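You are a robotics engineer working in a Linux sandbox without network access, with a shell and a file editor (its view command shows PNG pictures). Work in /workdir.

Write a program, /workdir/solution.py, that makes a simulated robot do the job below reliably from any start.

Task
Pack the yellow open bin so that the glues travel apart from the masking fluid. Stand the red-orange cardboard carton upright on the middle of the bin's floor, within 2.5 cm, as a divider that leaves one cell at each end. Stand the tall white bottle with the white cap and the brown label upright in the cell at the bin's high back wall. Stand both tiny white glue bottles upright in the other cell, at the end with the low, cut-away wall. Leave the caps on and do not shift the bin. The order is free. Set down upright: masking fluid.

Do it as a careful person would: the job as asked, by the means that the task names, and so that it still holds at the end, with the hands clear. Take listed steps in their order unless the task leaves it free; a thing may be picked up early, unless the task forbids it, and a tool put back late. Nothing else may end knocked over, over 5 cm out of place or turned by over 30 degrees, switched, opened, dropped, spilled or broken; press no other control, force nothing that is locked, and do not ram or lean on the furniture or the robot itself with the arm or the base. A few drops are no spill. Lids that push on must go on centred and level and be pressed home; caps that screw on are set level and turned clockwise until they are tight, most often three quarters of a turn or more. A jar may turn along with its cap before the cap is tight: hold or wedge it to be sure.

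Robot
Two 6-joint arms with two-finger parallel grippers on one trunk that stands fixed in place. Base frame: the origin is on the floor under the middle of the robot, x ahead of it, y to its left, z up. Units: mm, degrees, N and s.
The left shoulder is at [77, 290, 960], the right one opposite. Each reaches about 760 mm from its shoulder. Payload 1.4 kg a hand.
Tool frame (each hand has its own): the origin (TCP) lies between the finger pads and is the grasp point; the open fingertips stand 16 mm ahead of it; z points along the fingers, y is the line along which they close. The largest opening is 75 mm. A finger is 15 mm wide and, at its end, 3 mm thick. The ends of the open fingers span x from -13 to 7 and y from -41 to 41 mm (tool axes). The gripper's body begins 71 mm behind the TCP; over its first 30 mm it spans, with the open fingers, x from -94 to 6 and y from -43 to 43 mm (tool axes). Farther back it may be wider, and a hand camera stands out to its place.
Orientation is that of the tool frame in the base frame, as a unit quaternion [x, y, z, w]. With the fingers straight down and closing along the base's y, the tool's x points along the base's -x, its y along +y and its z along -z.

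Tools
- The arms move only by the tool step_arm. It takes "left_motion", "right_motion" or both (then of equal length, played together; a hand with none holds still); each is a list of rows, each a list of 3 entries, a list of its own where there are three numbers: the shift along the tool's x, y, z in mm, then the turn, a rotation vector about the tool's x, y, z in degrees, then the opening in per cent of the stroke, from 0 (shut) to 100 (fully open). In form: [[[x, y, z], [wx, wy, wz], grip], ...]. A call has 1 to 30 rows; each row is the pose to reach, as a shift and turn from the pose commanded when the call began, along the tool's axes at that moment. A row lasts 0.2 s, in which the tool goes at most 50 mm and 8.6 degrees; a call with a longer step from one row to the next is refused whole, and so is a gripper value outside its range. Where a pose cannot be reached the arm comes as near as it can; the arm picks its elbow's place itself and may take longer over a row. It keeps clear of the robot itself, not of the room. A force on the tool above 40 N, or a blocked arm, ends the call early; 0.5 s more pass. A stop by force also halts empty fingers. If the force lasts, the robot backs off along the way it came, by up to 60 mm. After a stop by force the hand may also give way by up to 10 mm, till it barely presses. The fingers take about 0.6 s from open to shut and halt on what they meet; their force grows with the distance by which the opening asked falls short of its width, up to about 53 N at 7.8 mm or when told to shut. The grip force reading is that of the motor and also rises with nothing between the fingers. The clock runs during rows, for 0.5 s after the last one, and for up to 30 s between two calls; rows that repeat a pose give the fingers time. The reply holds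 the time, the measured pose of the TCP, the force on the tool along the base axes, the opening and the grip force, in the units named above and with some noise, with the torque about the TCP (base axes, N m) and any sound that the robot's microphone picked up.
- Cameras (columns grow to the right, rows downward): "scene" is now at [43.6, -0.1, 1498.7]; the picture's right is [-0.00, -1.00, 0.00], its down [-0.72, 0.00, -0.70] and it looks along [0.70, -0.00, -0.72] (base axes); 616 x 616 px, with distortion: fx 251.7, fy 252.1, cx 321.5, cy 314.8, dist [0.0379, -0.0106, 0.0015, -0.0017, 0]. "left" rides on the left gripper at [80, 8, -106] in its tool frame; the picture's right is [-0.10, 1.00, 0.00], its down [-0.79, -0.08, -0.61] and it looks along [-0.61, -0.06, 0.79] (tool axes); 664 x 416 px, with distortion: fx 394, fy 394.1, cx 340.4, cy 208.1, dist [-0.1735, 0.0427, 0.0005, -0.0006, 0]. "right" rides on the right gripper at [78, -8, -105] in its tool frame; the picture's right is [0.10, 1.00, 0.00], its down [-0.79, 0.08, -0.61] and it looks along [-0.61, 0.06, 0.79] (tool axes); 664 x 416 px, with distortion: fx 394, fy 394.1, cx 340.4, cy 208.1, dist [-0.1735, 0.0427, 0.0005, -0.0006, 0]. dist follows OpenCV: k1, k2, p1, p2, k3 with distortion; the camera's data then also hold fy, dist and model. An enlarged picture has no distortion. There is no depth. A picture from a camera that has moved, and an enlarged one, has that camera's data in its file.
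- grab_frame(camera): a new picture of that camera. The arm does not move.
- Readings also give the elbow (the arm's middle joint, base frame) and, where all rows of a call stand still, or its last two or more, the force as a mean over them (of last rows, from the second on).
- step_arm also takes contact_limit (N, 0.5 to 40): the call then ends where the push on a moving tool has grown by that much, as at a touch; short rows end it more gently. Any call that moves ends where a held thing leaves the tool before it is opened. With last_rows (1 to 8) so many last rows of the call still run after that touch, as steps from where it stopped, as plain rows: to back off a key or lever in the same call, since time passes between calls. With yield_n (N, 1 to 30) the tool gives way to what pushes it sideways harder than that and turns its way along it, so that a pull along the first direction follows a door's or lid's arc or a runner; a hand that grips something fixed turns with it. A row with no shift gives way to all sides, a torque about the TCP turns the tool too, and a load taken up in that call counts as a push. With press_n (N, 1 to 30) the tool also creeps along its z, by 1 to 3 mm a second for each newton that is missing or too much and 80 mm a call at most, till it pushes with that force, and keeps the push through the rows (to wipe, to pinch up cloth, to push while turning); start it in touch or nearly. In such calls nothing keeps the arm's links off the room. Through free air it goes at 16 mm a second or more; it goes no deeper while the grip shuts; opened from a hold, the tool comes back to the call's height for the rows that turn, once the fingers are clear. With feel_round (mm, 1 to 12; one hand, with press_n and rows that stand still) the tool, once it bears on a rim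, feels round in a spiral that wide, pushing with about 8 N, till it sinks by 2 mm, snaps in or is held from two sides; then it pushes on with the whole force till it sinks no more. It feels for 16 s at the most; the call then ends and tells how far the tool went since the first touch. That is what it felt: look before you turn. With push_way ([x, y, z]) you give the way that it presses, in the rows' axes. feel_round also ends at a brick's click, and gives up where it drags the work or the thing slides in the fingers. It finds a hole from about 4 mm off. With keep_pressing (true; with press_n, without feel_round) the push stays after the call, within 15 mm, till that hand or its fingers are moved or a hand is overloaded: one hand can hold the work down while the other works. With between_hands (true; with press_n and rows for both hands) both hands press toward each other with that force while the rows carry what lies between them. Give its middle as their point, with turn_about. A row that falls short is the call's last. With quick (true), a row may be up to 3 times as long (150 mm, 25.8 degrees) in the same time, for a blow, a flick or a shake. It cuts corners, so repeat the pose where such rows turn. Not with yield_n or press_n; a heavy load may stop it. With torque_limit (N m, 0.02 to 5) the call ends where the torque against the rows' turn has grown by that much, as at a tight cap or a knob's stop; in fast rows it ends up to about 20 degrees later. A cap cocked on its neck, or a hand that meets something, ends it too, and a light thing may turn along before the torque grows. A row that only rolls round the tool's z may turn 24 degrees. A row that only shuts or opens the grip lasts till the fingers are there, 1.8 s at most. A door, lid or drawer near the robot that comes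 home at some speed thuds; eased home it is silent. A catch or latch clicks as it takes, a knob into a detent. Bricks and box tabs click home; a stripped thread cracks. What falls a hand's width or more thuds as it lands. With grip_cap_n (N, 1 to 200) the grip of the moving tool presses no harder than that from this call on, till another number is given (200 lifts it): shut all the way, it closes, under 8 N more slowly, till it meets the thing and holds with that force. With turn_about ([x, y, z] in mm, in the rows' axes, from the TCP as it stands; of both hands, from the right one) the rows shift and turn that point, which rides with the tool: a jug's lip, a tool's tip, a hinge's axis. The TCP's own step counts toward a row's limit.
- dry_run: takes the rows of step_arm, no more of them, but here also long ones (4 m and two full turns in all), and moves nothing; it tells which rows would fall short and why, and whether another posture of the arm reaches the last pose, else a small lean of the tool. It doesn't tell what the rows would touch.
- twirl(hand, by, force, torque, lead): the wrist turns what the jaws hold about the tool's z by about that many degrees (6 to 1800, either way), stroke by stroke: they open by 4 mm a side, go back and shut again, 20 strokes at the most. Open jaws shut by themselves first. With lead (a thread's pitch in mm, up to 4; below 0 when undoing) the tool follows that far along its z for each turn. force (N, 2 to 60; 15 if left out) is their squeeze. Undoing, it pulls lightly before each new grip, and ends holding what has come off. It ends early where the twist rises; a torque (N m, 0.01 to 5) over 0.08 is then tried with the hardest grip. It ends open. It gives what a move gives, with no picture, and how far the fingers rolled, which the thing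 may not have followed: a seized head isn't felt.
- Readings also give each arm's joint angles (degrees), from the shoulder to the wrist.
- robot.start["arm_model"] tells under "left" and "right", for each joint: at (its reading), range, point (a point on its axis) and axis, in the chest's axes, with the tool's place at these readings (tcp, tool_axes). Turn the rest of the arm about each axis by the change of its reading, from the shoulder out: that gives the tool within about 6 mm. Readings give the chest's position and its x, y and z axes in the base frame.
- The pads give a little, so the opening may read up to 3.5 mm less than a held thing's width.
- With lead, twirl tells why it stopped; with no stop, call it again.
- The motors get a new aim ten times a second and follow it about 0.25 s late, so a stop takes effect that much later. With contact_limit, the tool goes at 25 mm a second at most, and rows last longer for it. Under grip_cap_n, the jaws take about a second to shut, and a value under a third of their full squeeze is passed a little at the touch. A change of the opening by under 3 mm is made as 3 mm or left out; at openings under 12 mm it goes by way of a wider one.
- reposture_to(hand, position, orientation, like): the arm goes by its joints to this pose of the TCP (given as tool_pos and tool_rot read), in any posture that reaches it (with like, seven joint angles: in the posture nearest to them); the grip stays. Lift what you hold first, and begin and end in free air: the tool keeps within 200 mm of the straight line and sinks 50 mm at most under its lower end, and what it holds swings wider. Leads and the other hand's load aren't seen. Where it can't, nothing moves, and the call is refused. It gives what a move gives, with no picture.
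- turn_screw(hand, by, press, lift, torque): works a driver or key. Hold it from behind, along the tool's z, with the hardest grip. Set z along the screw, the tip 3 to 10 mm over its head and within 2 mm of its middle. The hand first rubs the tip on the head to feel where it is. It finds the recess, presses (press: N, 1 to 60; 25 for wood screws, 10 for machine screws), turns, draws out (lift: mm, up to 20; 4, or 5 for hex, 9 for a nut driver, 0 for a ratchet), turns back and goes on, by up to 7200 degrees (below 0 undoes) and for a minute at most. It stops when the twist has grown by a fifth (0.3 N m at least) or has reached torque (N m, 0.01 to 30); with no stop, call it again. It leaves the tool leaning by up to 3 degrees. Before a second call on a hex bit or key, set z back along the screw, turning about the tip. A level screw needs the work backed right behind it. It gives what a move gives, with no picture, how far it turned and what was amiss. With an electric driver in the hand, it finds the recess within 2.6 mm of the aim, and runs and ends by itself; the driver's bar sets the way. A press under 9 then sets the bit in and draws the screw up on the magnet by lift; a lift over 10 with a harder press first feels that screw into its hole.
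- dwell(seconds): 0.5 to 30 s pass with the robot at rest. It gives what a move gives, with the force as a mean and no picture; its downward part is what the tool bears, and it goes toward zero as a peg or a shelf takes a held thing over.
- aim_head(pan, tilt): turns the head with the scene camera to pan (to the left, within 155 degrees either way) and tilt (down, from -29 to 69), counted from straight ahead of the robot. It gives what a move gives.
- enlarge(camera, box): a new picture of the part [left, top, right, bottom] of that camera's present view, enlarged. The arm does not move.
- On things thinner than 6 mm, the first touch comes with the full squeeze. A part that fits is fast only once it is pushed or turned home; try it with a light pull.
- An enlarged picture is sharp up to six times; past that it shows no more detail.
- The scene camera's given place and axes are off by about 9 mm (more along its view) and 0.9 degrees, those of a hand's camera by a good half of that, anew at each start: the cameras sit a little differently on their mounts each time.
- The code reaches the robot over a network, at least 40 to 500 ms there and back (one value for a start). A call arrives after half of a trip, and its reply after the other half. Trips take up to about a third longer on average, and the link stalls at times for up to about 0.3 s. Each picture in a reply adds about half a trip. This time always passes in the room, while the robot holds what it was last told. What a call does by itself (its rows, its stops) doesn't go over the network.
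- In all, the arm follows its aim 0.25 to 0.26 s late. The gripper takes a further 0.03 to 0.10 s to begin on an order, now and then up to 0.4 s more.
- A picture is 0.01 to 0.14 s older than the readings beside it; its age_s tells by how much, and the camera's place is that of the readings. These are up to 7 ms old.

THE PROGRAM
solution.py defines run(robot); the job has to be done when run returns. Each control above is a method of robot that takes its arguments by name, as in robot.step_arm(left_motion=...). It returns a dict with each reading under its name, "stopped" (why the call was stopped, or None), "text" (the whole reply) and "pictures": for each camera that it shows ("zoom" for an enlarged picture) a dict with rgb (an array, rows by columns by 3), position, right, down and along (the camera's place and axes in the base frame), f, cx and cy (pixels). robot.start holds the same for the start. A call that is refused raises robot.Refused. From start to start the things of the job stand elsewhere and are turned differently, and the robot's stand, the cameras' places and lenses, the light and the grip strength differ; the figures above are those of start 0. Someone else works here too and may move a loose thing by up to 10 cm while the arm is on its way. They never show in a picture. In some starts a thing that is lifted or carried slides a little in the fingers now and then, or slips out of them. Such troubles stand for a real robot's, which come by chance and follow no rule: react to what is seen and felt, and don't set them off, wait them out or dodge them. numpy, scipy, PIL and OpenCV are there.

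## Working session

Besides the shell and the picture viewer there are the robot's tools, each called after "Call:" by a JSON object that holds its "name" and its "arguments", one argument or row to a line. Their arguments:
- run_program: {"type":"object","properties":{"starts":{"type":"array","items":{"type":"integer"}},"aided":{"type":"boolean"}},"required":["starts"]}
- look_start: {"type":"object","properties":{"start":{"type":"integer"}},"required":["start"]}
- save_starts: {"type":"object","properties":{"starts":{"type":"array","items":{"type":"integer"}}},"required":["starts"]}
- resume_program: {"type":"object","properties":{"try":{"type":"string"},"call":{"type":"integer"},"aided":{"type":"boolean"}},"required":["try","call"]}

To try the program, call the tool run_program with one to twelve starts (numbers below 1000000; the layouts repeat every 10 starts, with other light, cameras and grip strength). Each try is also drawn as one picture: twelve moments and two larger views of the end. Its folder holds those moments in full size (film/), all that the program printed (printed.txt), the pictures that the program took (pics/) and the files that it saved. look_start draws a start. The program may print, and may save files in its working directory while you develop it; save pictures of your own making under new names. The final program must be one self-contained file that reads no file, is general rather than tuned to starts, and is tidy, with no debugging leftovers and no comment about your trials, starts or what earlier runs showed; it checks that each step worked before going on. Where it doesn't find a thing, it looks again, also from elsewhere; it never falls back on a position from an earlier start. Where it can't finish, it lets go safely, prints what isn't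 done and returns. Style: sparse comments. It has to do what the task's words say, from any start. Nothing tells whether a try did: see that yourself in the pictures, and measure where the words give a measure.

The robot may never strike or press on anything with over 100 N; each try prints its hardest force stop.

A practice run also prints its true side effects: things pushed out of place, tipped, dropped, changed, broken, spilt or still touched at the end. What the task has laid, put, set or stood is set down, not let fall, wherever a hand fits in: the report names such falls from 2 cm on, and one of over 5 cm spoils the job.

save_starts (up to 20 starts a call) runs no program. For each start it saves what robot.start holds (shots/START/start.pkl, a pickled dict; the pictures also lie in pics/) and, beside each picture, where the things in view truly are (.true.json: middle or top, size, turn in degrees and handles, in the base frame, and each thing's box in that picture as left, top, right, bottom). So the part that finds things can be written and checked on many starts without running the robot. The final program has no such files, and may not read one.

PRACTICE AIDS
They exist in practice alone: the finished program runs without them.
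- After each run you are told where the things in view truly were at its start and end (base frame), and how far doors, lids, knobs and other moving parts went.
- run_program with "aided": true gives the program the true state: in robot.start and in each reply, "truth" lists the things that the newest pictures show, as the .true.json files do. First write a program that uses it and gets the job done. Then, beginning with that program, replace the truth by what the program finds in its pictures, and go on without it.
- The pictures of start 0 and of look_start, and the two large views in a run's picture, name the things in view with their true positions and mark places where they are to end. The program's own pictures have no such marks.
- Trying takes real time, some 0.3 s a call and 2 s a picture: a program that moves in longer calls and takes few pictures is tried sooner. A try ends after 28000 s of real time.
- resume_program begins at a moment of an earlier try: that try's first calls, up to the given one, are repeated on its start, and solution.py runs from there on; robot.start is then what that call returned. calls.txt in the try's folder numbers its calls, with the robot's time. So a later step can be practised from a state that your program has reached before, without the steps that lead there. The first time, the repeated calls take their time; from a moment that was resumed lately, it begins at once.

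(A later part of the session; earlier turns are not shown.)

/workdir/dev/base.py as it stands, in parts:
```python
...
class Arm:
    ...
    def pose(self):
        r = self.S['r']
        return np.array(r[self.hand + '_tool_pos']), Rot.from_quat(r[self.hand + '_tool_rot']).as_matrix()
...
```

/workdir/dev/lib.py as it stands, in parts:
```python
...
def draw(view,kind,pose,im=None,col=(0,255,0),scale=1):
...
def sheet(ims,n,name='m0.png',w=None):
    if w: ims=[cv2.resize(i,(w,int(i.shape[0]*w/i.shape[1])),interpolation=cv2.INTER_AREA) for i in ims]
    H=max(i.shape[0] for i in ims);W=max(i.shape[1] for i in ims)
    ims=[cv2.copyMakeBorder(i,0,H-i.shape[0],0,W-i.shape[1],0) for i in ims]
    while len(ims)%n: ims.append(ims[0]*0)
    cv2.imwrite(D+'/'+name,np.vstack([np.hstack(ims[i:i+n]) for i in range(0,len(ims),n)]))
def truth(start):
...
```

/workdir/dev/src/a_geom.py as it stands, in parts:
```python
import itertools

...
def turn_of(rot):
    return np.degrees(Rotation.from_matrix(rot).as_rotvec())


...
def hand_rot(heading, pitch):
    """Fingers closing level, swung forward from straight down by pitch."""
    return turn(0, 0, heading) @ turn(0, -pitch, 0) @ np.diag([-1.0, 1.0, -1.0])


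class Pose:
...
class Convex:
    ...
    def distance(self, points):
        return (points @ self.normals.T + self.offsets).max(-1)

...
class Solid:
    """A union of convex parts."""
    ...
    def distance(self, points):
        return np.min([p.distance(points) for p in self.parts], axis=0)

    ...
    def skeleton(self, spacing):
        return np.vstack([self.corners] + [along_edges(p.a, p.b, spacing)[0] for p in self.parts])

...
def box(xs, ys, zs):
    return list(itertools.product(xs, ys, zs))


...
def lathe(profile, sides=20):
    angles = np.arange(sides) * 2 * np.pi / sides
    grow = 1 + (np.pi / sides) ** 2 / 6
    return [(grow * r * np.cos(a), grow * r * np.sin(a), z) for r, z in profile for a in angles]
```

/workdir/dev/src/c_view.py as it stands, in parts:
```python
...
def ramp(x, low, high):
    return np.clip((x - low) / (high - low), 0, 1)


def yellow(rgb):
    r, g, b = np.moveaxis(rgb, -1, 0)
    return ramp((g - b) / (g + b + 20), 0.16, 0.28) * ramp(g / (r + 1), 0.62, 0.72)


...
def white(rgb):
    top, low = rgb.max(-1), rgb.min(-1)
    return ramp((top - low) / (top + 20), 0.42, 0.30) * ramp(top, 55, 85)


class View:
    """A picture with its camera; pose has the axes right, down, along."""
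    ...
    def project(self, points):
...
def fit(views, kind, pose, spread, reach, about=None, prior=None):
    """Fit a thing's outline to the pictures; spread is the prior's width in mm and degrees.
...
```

View /workdir/dev/m0.png

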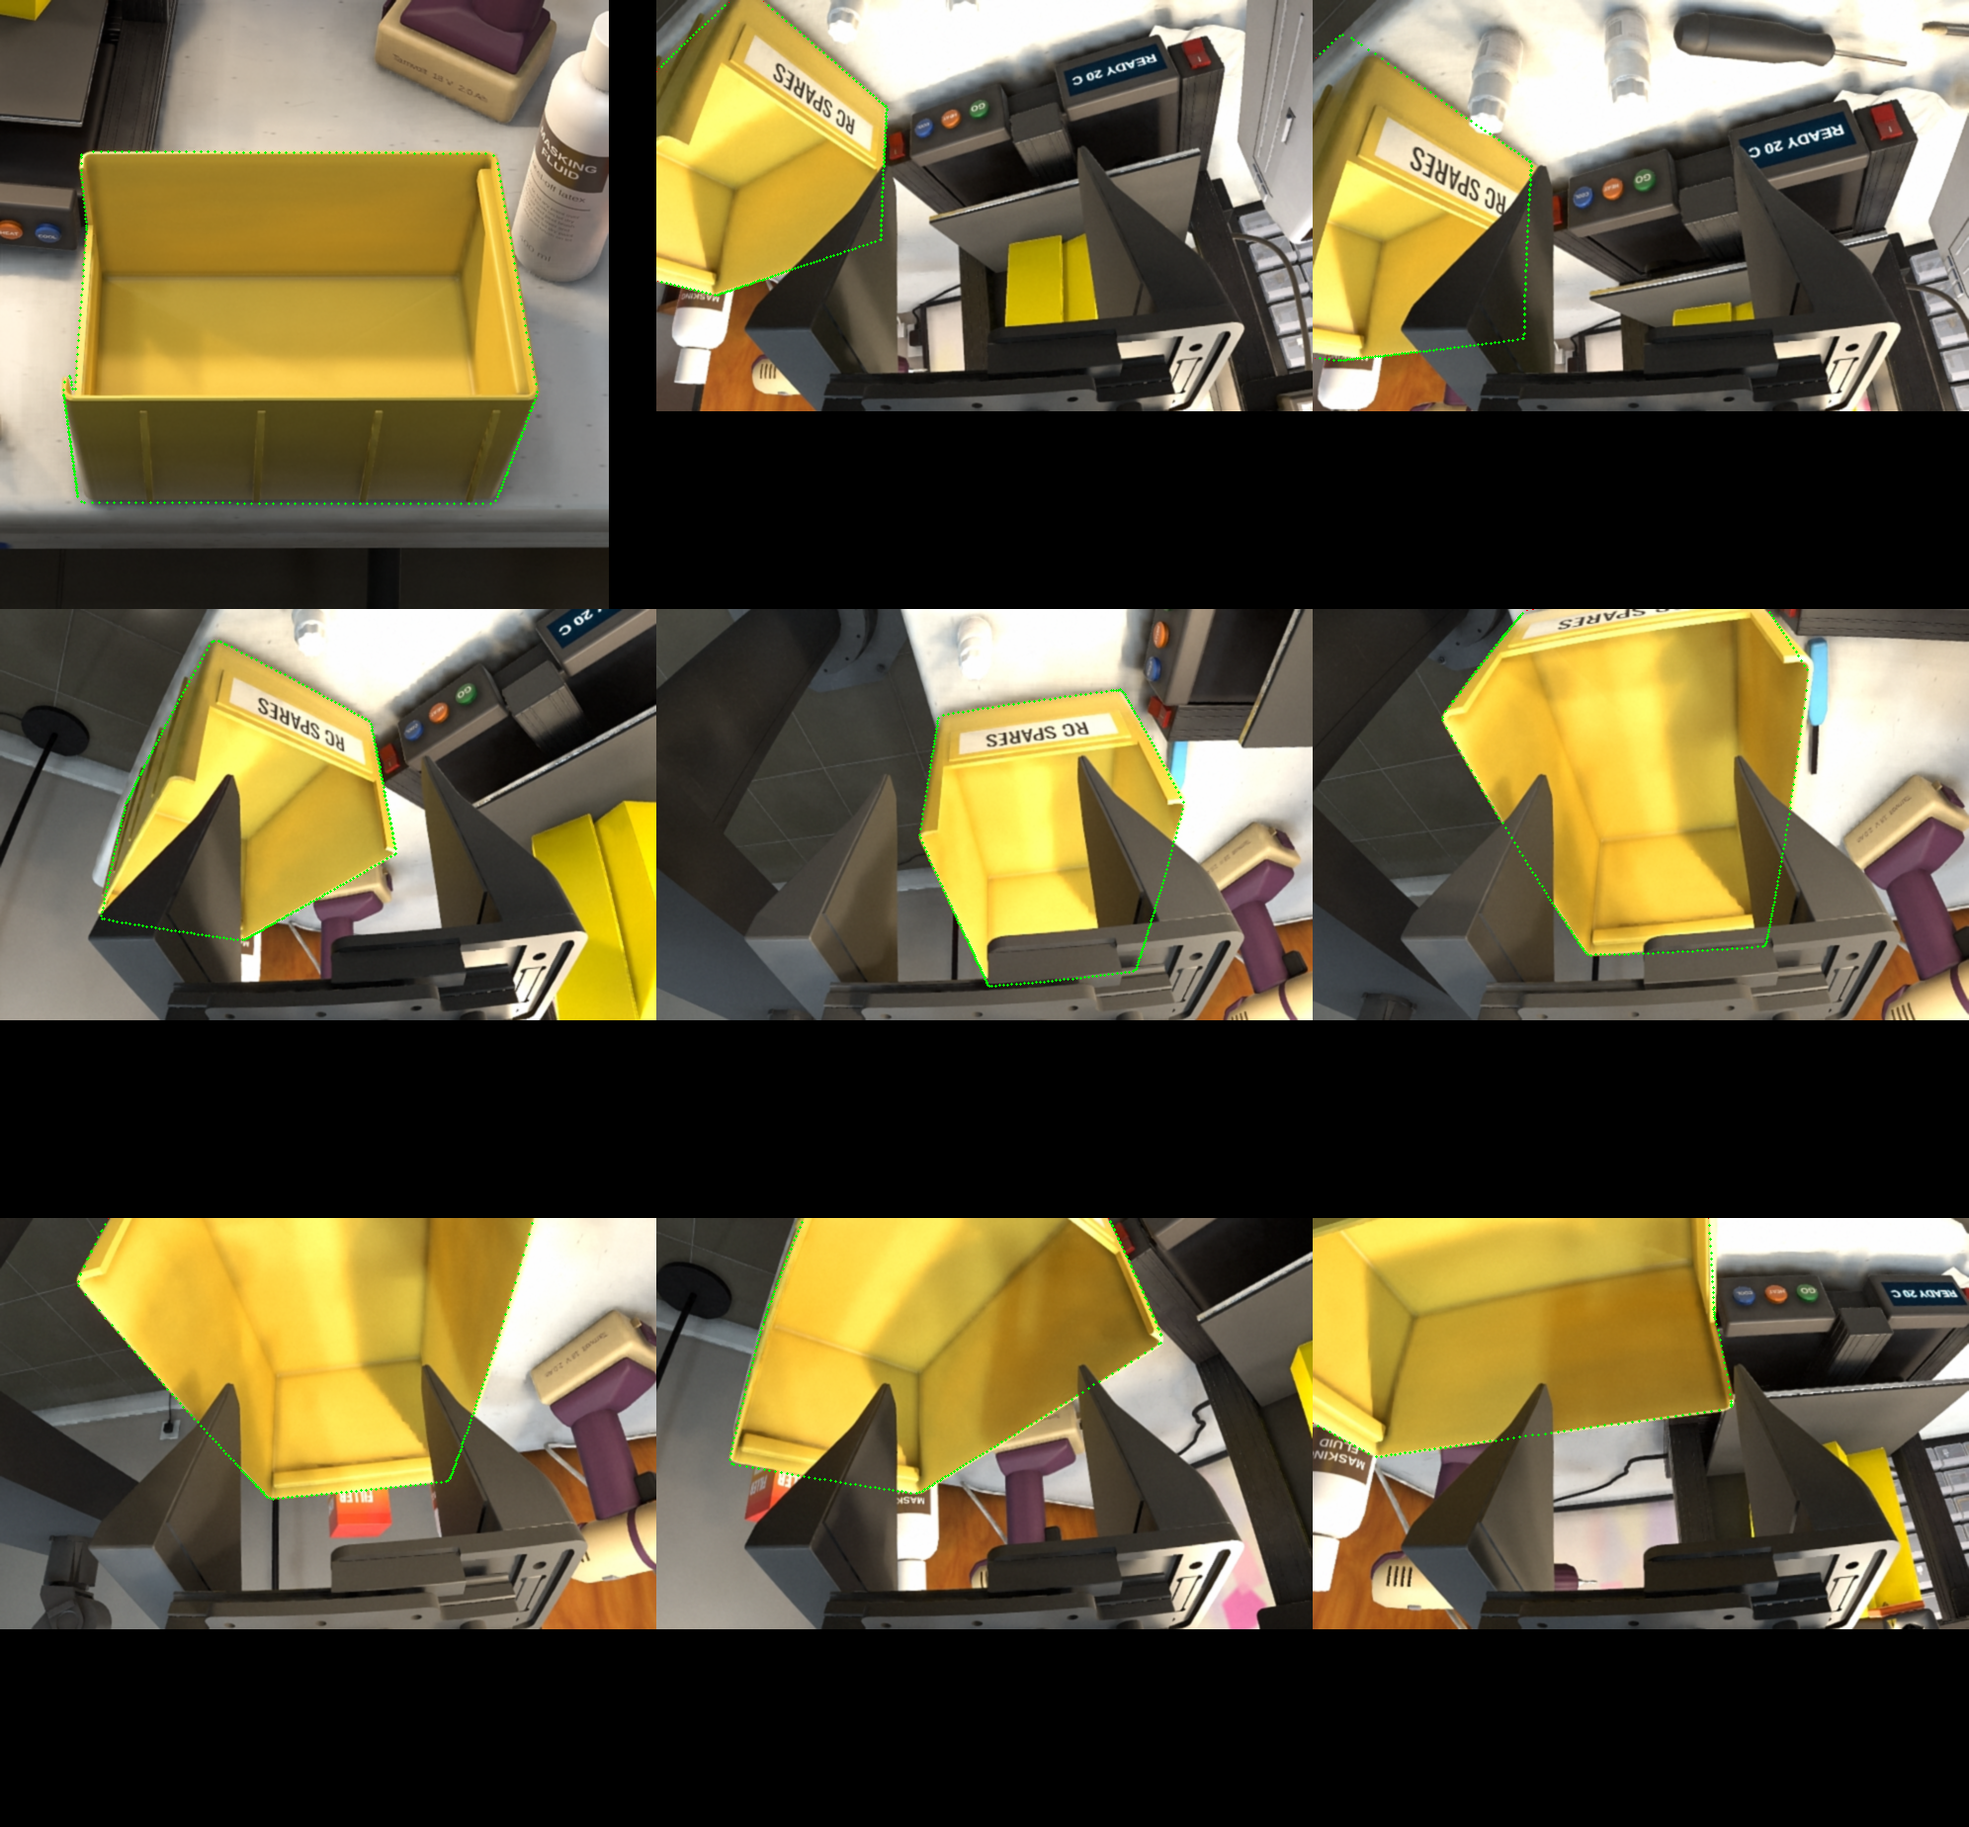

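```bash
cd /workdir/dev; cat > t5.py <<'EOF'
from lib import *
from types import SimpleNamespace as NS
def mkbin(w,w0,lo,lo0,hi,hi0,low,lip,c,t=3):
    def at(z):
        k=z/125; return lo0+(lo-lo0)*k, hi0+(hi-hi0)*k, w0+(w-w0)*k
    def part(f,zs): return [(x,y,z) for z in zs for x,y in f(*at(z))]
    parts=[]
    for s in (1,-1):
        parts.append(part(lambda lo,hi,w:[(-hi+c,s*w),(lo-c,s*w),(-hi,s*(w-c)),(lo,s*(w-c)),(-hi,s*(w-c-.5)),(lo,s*(w-c-.5))],(0,125)))
        parts.append(part(lambda lo,hi,w:itertools.product((lo-t,lo),(s*(w-c),s*(w-lip))),(0,125)))
    parts.append(part(lambda lo,hi,w:itertools.product((-hi,-hi+t),(c-w,w-c)),(0,125)))
    parts.append(part(lambda lo,hi,w:itertools.product((lo-t,lo),(c-w,w-c)),(0,low)))
    parts.append(part(lambda lo,hi,w:itertools.product((-hi+t,lo-t),(t-w,w-t)),(0,4)))
    return NS(solid=Solid(*parts),spacing=4,contrast=10,gate=lambda i,o: yellow(i)*(1-yellow(o)))
if __name__=='__main__':
  x=np.array([74,71,117,113,117,113,65,11,2.5]); K=mkbin(*x)
  views=[]
  for st in (0,3):
    L=pickle.load(open(f'../runs/004_start{st}/log.pkl','rb')); B=truth(st)['bin']
    for t,r in L:
        if t not in('bin','L'): continue
        v=View(list(r['pictures'].values())[0])
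        p,sc,info=fit([v],K,B,[8,8,8,4,4,4],50,about=v.pose.pos)
        views.append([v,p,B,t,st])
  def ev(x,keep=False):
    K=mkbin(*x); s=[]
    for e in views:
        p,sc,_=fit([e[0]],K,e[1],[30,30,30,10,10,10],5,about=e[0].pose.pos,prior=e[2]); s.append(sc*(3 if e[3]=='bin' else 1))
        if keep: e[1]=p
    return np.mean(s)
  best=ev(x,True)
  dirs=list(np.eye(9)[[0,1,3,5,6,7,8]])+[np.eye(9)[[2,4]].sum(0),np.eye(9)[[0,1]].sum(0),np.eye(9)[[2,3,4,5]].sum(0)]
  for step in (2,1,1,.5,.5):
    for d in dirs:
        for s in (1,-1):
            while True:
                e=ev(x+s*step*d)
                if e>best+1e-4: x=x+s*step*d; best=ev(x,True)
                else: break
    print(step,x,round(best,3),flush=True)
  K=mkbin(*x)
  for v,p,B,t,st in views:
    p,sc,_=fit([v],K,p,[30,30,30,10,10,10],5,about=v.pose.pos,prior=B)
    E=B@p.inv()
    print(st,t,round(sc,2),E(v.pose.pos)-v.pose.pos,turn_of(E.rot))
EOF
time python3 t5.py
```

```text
2 [ 74.   71.  117.  113.  117.  113.   69.   11.    2.5] 0.748
1 [ 74.   72.  118.  114.  118.  114.   69.   11.    2.5] 0.753
1 [ 74.   72.  118.  114.  118.  114.   71.   11.    2.5] 0.756
0.5 [ 74.   72.  118.  114.  118.  114.   71.   10.5   2.5] 0.757
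0.5 [ 74.   72.  117.5 113.5 117.5 114.   71.   10.5   2.5] 0.758
0 bin 0.52 [-1.6  6.1  8.7] [-1.2 -0.5 -0.3]
0 L 0.56 [-7.5 11.6 21.4] [ 2.8  0.2 -2.3]
0 L 0.29 [-27.5  -4.4   4.6] [ 3.5 -4.3  1.6]
0 L 0.69 [ 0.7 10.4 11.1] [ 1.6 -0.9 -2.2]
0 L 0.6 [10.7  1.3 14.3] [ 1.2 -0.6 -2.7]
0 L 0.55 [ 9.3  2.3 11.9] [ 1.  -1.3 -3. ]
0 L 0.71 [9.6 5.1 9.5] [ 1.  -1.6 -2.6]
0 L 0.75 [ 3.9 11.   8.7] [ 2.  -0.9 -2.6]
0 L 0.69 [ 8.8 23.8 10.1] [ 0.5  2.3 -5.4]
0 L 0.41 [ 3.8 15.5 10. ] [ 0.4  0.8 -4.4]
0 L 0.57 [-0.6  7.8 11.7] [ 2.7 -0.5 -2.3]
3 bin 0.77 [-3.4 16.7  5.2] [-1.2  0.2  0.6]
3 L 0.78 [-7.7  3.5  8.6] [ 0.4 -4.4 -1.6]
3 L 0.56 [-7.8  3.8  6.8] [ 0.2 -4.6 -1.6]
3 L 0.69 [-4.6  1.7  9.8] [-0.3 -4.1 -1.4]
3 L 0.62 [-3.6 -1.6 13.6] [-0.6 -4.  -1.5]
3 L 0.65 [-6.  -0.7  8.4] [-1.9 -4.2 -1.4]
3 L 0.7 [-2.9 -0.1 11.3] [-1.3 -4.5 -1.6]
3 L 0.69 [-4.7  1.5  5.5] [-1.4 -4.6 -1.4]
3 L 0.74 [ 1.3 13.2  8.1] [-3.  -2.4 -4.6]
3 L 0.72 [-10.7  -1.4   3.8] [-1.6 -4.4 -1.8]
3 L 0.8 [-3.3  6.3  6.8] [-2.4 -3.6 -2.6]
real	0m41.944s
user	0m41.982s
sys	0m0.136s
```

```bash
cd /workdir/dev
cat > src/b_models.py <<'EOF'


# ---------------------------------------------------------------- shapes (mm)

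TABLE = 740.0
FLOOR = 4.0
RIM = 125.0


def bin_solid():
    """x runs toward the low wall; the walls lean out a little."""
    def part(corners, zs):
        return [(x + np.sign(x) * 4 * z / RIM, y + np.sign(y) * 2 * z / RIM, z) for x, y in corners for z in zs]

    def slab(xs, ys, zs):
        return part(itertools.product(xs, ys), zs)

    parts = [slab((-113.5, -110.5), (-69.5, 69.5), (0, RIM)), slab((110.5, 113.5), (-69.5, 69.5), (0, 70)),
             slab((-110.5, 110.5), (-69, 69), (0, FLOOR)), slab((-110.5, -102), (-66, 66), (105, 118))]
    for s in (1, -1):
        wall = [(-111, 72), (111, 72), (-113.5, 69.5), (113.5, 69.5), (-113.5, 69), (113.5, 69)]
        parts += [part([(x, s * y) for x, y in wall], (0, RIM)), slab((110.5, 113.5), (s * 69.5, s * 61.5), (0, RIM))]
    return Solid(*parts)


def finger_parts(width):
    # Each level: z, the two ends in x, the thickness.
    lower = [(16, -7, 6, 3), (-6, -24, 7, 9), (-36, -52, 7, 18)]
    upper = [(-36, -52, 7, 18), (-54, -94, 7, 24), (-71, -94, 7, 24)]
    return [[(x, s * (width / 2 + y), z) for z, x0, x1, thick in levels for x in (x0, x1) for y in (0, thick)]
            for s in (1, -1) for levels in (lower, upper)]


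@functools.lru_cache(None)
def hand_solid(width):
    def drum(radius, z0, z1):
        return np.array(lathe([(radius, z0), (radius, z1)], 10)) - [44, 0, 0]

    return Solid(*finger_parts(width), box((-94, 7), (-43, 43), (-88, -62)), box((-92, -70), (-18, 18), (-106, -86)),
                 drum(29, -145, -86), drum(75, -260, -140),
                 box((-16, 80), (-13, 13), (-122, -111)), box((70, 100), (-23, 23), (-129, -99)))


@functools.lru_cache(None)
def hand_points(width):
    return hand_solid(width).skeleton(7)
EOF
sed -i 's/^import itertools/import functools\nimport itertools/' src/a_geom.py
cat > t6.py <<'EOF'
from lib import *
BIN=bin_solid()
G=Solid(lathe([(11,0),(11,32),(10,56)],12))
import sys
H=float(sys.argv[1])
def pts(x,y,hd,pt,w=32):
    return Pose([x,y,4+H],hand_rot(hd,pt))(hand_points(w))
cands=[]
for x in range(50,96,4):
  for y in range(-52,53,4):
    for hd in (180,195,210,225,240,255,270):
      for pt in (0,8,16,24,32):
        P=pts(x,y,hd,pt); P=P[P[:,2]<150]
        Q=P[P[:,2]>14]
        c=min(BIN.distance(np.vstack([Q,Q+[0,0,30]])).min(),110.5-x-11+3,69-abs(y)-11+3,x-11-35+3)
        if c>8: cands.append((c,x,y,hd,pt,P[P[:,2]<75]))
print(len(cands))
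first={}
for c in cands:
    if c[0]>first.get(c[1:3],(0,))[0]: first[c[1:3]]=c
res=[]
for f in first.values():
    for c in cands:
        if np.hypot(c[1]-f[1],c[2]-f[2])<30: continue
        P=c[5]; d=np.maximum(np.hypot(P[:,0]-f[1],P[:,1]-f[2])-11,P[:,2]-60).min()
        d=min(d,np.hypot(c[1]-f[1],c[2]-f[2])-22)
        res.append((round(min(d,c[0],f[0]),1),round(d+c[0]+f[0]),f[1:5],round(f[0]),c[1:5],round(c[0]),round(d)))
res.sort(reverse=True)
seen=set()
for r in res:
    k=(r[2][2],r[4][2])
    if k in seen: continue
    seen.add(k); print(*[str(a) for a in r])
    if len(seen)>14: break
EOF
time python3 t6.py 40
```

```text
599
12.9 55 (58, 48, 270, 0) 13 (70, -4, 180, 8) 23 19
12.5 42 (90, 12, 180, 0) 12 (58, -8, 180, 0) 15 14
12.5 38 (58, 48, 270, 0) 13 (74, 4, 195, 16) 12 13
11.7 40 (58, -12, 180, 0) 15 (58, 48, 270, 0) 13 12
11.7 38 (90, 16, 180, 0) 12 (58, 4, 195, 16) 15 12
10.2 34 (58, 48, 270, 0) 13 (54, 16, 270, 16) 11 10
9.8 33 (90, 16, 180, 0) 12 (54, -4, 210, 32) 10 11
9.4 31 (54, -16, 180, 0) 11 (66, 32, 255, 8) 9 11
8.6 27 (54, 52, 270, 0) 9 (62, -4, 210, 32) 9 9
real	0m9.655s
user	0m9.615s
sys	0m0.073s
```

```bash
cd /workdir/dev; cat >> src/c_view.py <<'EOF'


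class Kind:
    def __init__(self, name, solid, colour, spacing, contrast):
        self.name, self.solid, self.colour, self.spacing, self.contrast = name, solid, colour, spacing, contrast

    def gate(self, inner, outer):
        if self.colour is white:
            return white(inner)
        return self.colour(inner) * (1 - self.colour(outer))


BIN = Kind("bin", bin_solid(), yellow, 4.0, 10.0)
CARTON = Kind("carton", Solid(box((-30, 30), (-30, 30), (0, 125))), red, 3.0, 10.0)
FLUID = Kind("masking fluid", Solid(lathe([(25, 0), (28, 4), (28, 153), (26, 161), (21, 168), (14, 172)]),
                                    lathe([(15.3, 173), (15.3, 207)])), white, 3.0, 7.0)
GLUE = Kind("glue", Solid(lathe([(9.5, 0), (11, 2), (11, 28), (9.5, 32)], 14), lathe([(9.7, 32), (9.7, 44)], 14),
                          lathe([(8, 44), (7.5, 56)], 14)), white, 1.5, 7.0)
EOF
cat > t7.py <<'EOF'
from lib import *
ims=[]
def crop(v,K,p,half,n=300):
    u=v.project(p(K.solid.middle)); s=n/(2*half)
    im=draw(v,K,p,scale=s); raw=cv2.resize(np.clip(v.rgb[:,:,::-1],0,255).astype(np.uint8),None,fx=s,fy=s,interpolation=cv2.INTER_CUBIC)
    c=tuple(map(float,u*s))
    return cv2.getRectSubPix(im,(n*2//3,n),c)
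for st in (0,3):
    L=pickle.load(open(f'../runs/004_start{st}/log.pkl','rb')); T=truth(st); B=T['bin']
    V=[(t,View(list(r['pictures'].values())[0])) for t,r in L]
    Z=dict(V)
    p,sc,_=fit([Z['bin']],BIN,B,[6,6,6,.6,.6,.6],50,about=Z['bin'].pose.pos); E=B@p.inv()
    for k in ('glue','right'): Z[k].pose=E@Z[k].pose
    for K,q,v,h in ((GLUE,T['glue'][0],Z['glue'],55),(FLUID,T['fluid'],Z['right'],170),(CARTON,T['carton'],Z['right'],170)):
        p,sc,_=fit([v],K,q,[10,10,.1,.1,.1,5],8); print(K.name,p.pos-q.pos,round(sc,2)); ims.append(crop(v,K,p,h,400))
    for t,i,K,q,h in (('L',1,GLUE,T['glue'][0],70),('R',1,FLUID,T['fluid'],130)):
        v=[v for tt,v in V if tt==t][i]
        p,sc,_=fit([v],BIN,B,[8,8,8,4,4,4],50,about=v.pose.pos); v.pose=B@p.inv()@v.pose
        p,sc,_=fit([v],K,q,[10,10,10,1,1,1],20); print(K.name,p.pos-q.pos,round(sc,2)); ims.append(crop(v,K,p,h,400))
sheet(ims,5)
EOF
python3 t7.py
```

```text
glue [-0.8 -1.6 -0. ] 0.78
masking fluid [ 1.3 -2.2  0. ] 0.83
carton [ 1.4 -3.4 -0. ] 0.88
glue [  3.1  -8.7 -10.6] 0.78
masking fluid [ 2.2 -0.7 -3.8] 0.68
glue [-1.   0.4 -0. ] 0.4
masking fluid [-0.1 -2.4  0. ] 0.7
carton [-1.6 -3.1  0. ] 0.86
glue [ 1.  -0.5 -1.8] 0.85
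masking fluid [-3.6 -3.2 -2.4] 0.58
```

View /workdir/dev/m0.png

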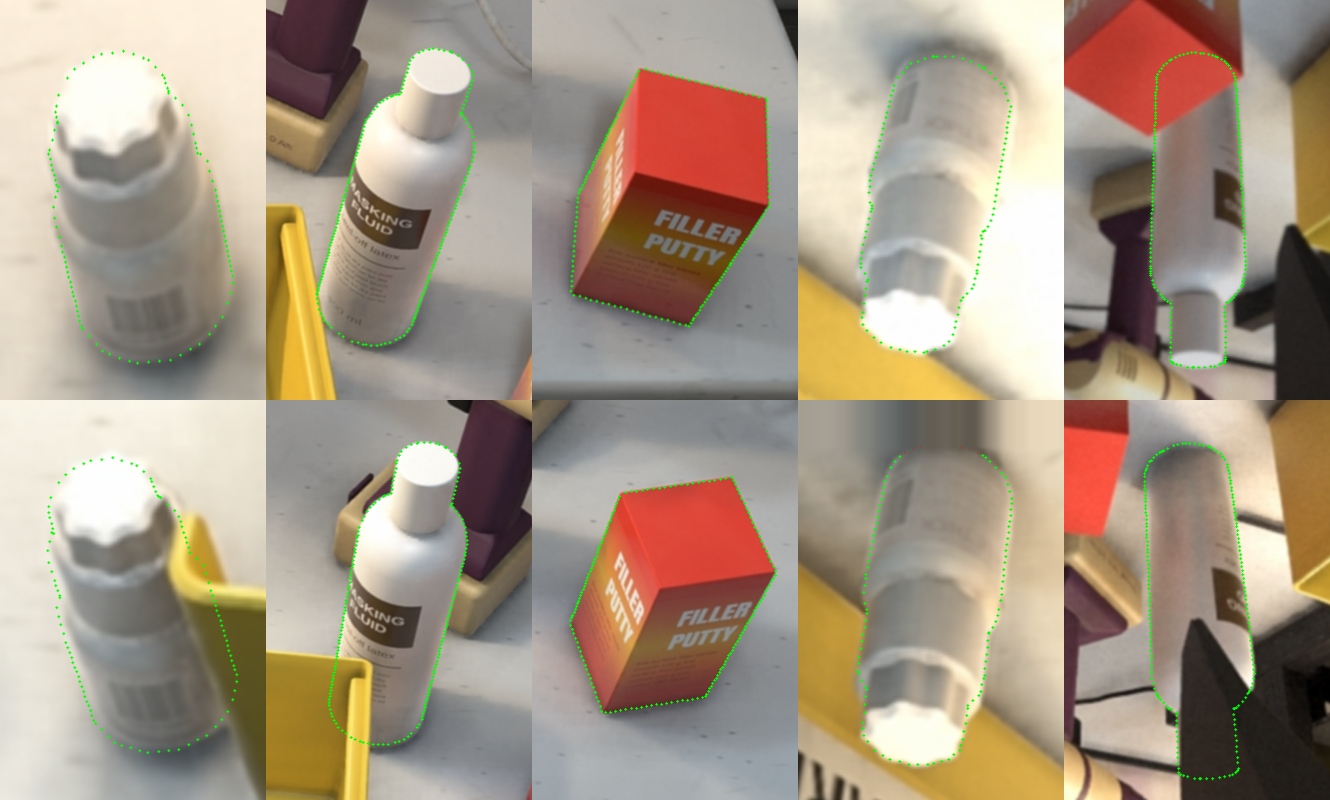

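```bash
cd /workdir/dev; cat > t8.py <<'EOF'
from lib import *
def dark(rgb): return ramp(rgb.max(-1),170,120)
class FK(Kind):
    def gate(self,i,o): return dark(i)
def mk(zt,xt0,xt1,t0,t1,t2,x1,x2,xb,gap):
    lv=[(zt,xt0,xt1,t0),(0,x1,xb,t1),(-25,x2,xb,t2)]
    return FK('f',Solid(*[[(x,s*(37.5+gap+y),z) for z,a,b,t in l for x in (a,b) for y in (0,t)] for s in(1,-1) for l in (lv[:2],lv[1:])],),dark,1.5,8)
views=[]
for st in range(20):
    s=pickle.load(open(f'../shots/{st}/start.pkl','rb'))
    for h in('left','right'):
        v=View(s['pictures'][h]); T=Pose(s[h+'_tool_pos'],Rotation.from_quat(s[h+'_tool_rot']).as_matrix())
        v.pose=T.inv()@v.pose
        v.blockers=[(Solid(box((-100,20),(-80,80),(-80,-22))),Pose(),0)]
        views.append([v,Pose(),st,h,s[h+'_width']])
x=np.array([16,-7,6,2.5,6,14,-18,-40,7,0.]); K=mk(*x)
for e in views: e[1],sc,_=fit([e[0]],K,Pose(),[3,3,3,.3,.3,.3],24)
def ev(x,keep=False):
    K=mk(*x); s=[]
    for e in views[:24]:
        p,sc,_=fit([e[0]],K,e[1],[3,3,3,.3,.3,.3],4,prior=Pose()); s.append(sc)
        if keep: e[1]=p
    return np.mean(s)-0.002*np.sum(np.mean([e[1].pos for e in views],0)**2)*0
best=ev(x,True)
for step in (2,1,.5,.5):
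    for d in np.eye(10)[1:]:
        for s in (1,-1):
            while True:
                try: e=ev(x+s*step*d)
                except Exception: break
                if e>best+1e-3: x=x+s*step*d; best=ev(x,True)
                else: break
    print(step,x,round(best,3),flush=True)
K=mk(*x); out=[]
for e in views:
    e[1],sc,_=fit([e[0]],K,Pose(),[3,3,3,.3,.3,.3],24); out.append(np.r_[e[1].pos,turn_of(e[1].rot),sc*100])
out=np.array(out); print(np.c_[out[0::2],out[1::2]]); print(out.mean(0),out.std(0))
sheet([draw(e[0],K,e[1],scale=2)[230:600,330:1050] for e in views[:8]],2)
EOF
time python3 t8.py
```

```text
2 [ 16.   -5.    8.    2.5   6.   12.  -18.  -40.    7.    0. ] 0.802
1 [ 16.   -4.    8.    2.5   6.   12.  -18.  -40.    7.   -1. ] 0.813
0.5 [ 16.   -4.    8.    2.5   6.5  11.5 -18.  -40.    7.   -1. ] 0.815
0.5 [ 16.   -3.5   8.    2.5   6.5  11.5 -18.  -40.    7.   -1. ] 0.821
[[ -2.9  -3.4   7.    0.1   0.   -0.1  92.8  -7.   -0.3   2.2   0.   -0.    0.   63.5]
 [ -0.6  -2.7  -2.8  -0.1   0.    0.1  97.3   0.7   1.   -6.9   0.    0.   -0.   78.6]
 [-11.4   3.9   4.6   0.   -0.   -0.1  96.   -1.1   3.2  -1.2   0.1   0.   -0.1  83.3]
 [  0.1   1.1   4.5  -0.1   0.    0.1  97.7  -0.4  -4.2   1.    0.   -0.   -0.   81.7]
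 [ -4.1  -0.2  -1.7   0.1   0.   -0.1  60.4   1.6  -2.3  -3.5   0.2   0.   -0.2  78.5]
 [  3.6   2.1 -10.1  -0.    0.    0.   92.6  -1.1   1.9  -4.9   0.1   0.   -0.   79.7]
 [  1.6  -1.4  -8.4   0.1   0.   -0.1  68.6  -2.1  -7.6  -1.5  -0.2   0.    0.3  95.7]
 [  1.6  -2.2   2.1  -0.1   0.    0.1  40.9   1.4  -0.9   0.5   0.4   0.   -0.3  94.4]
 [ -3.    4.6   2.2   0.1  -0.   -0.1  30.9  -7.    0.5  -2.5  -0.1  -0.    0.1  67.7]
 [ -1.3   3.5  -5.5   0.    0.   -0.   76.9  -5.2   0.   -5.4   0.    0.   -0.   86.9]
 [  3.    1.1   0.8   0.    0.    0.   66.3  -2.3  -4.9  -3.4  -0.1   0.    0.2  80. ]
 [  3.5   7.8 -10.   -0.    0.1  -0.   56.8  -5.   -2.5  -2.   -0.   -0.    0.1  93.5]
 [  1.3   0.2  -3.2   0.    0.   -0.1  98.4   3.3   1.5  -4.1  -0.    0.    0.   98.1]
 [  8.3   5.7  -8.8   0.1   0.1  -0.1  96.4  -6.1   0.   -1.1   0.   -0.   -0.   81.5]
 [ -1.5  -3.8   6.9  -0.1   0.1   0.1  97.4   0.6  -1.3  -3.2   0.2   0.   -0.2  84.3]
 [ -4.6  -2.5   3.4  -0.   -0.   -0.   97.9   0.6   2.1  -3.6   0.3   0.   -0.3  82.1]
 [ -0.9  -1.5  -6.7  -0.    0.    0.1  98.1  -2.6  -1.1  -3.4  -0.    0.    0.   96.5]
 [ -0.2  -5.   -6.1  -0.3   0.    0.4  91.4  -7.3   3.1   4.8   0.1  -0.   -0.   96.9]
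 [  5.5   0.3  -8.8   0.    0.1  -0.1  96.5  -1.5  -5.   -1.5   0.2   0.   -0.2  75.8]
 [ -7.3  -1.5  -5.5  -0.1  -0.    0.1  85.3  -9.3  -3.3   1.9  -0.1  -0.    0.1  75.8]]
[-1.5 -0.3 -2.1  0.   0.  -0.  82.8] [ 4.1  3.2  4.5  0.1  0.   0.1 15.9]
real	0m14.605s
user	0m14.527s
sys	0m0.216s
```

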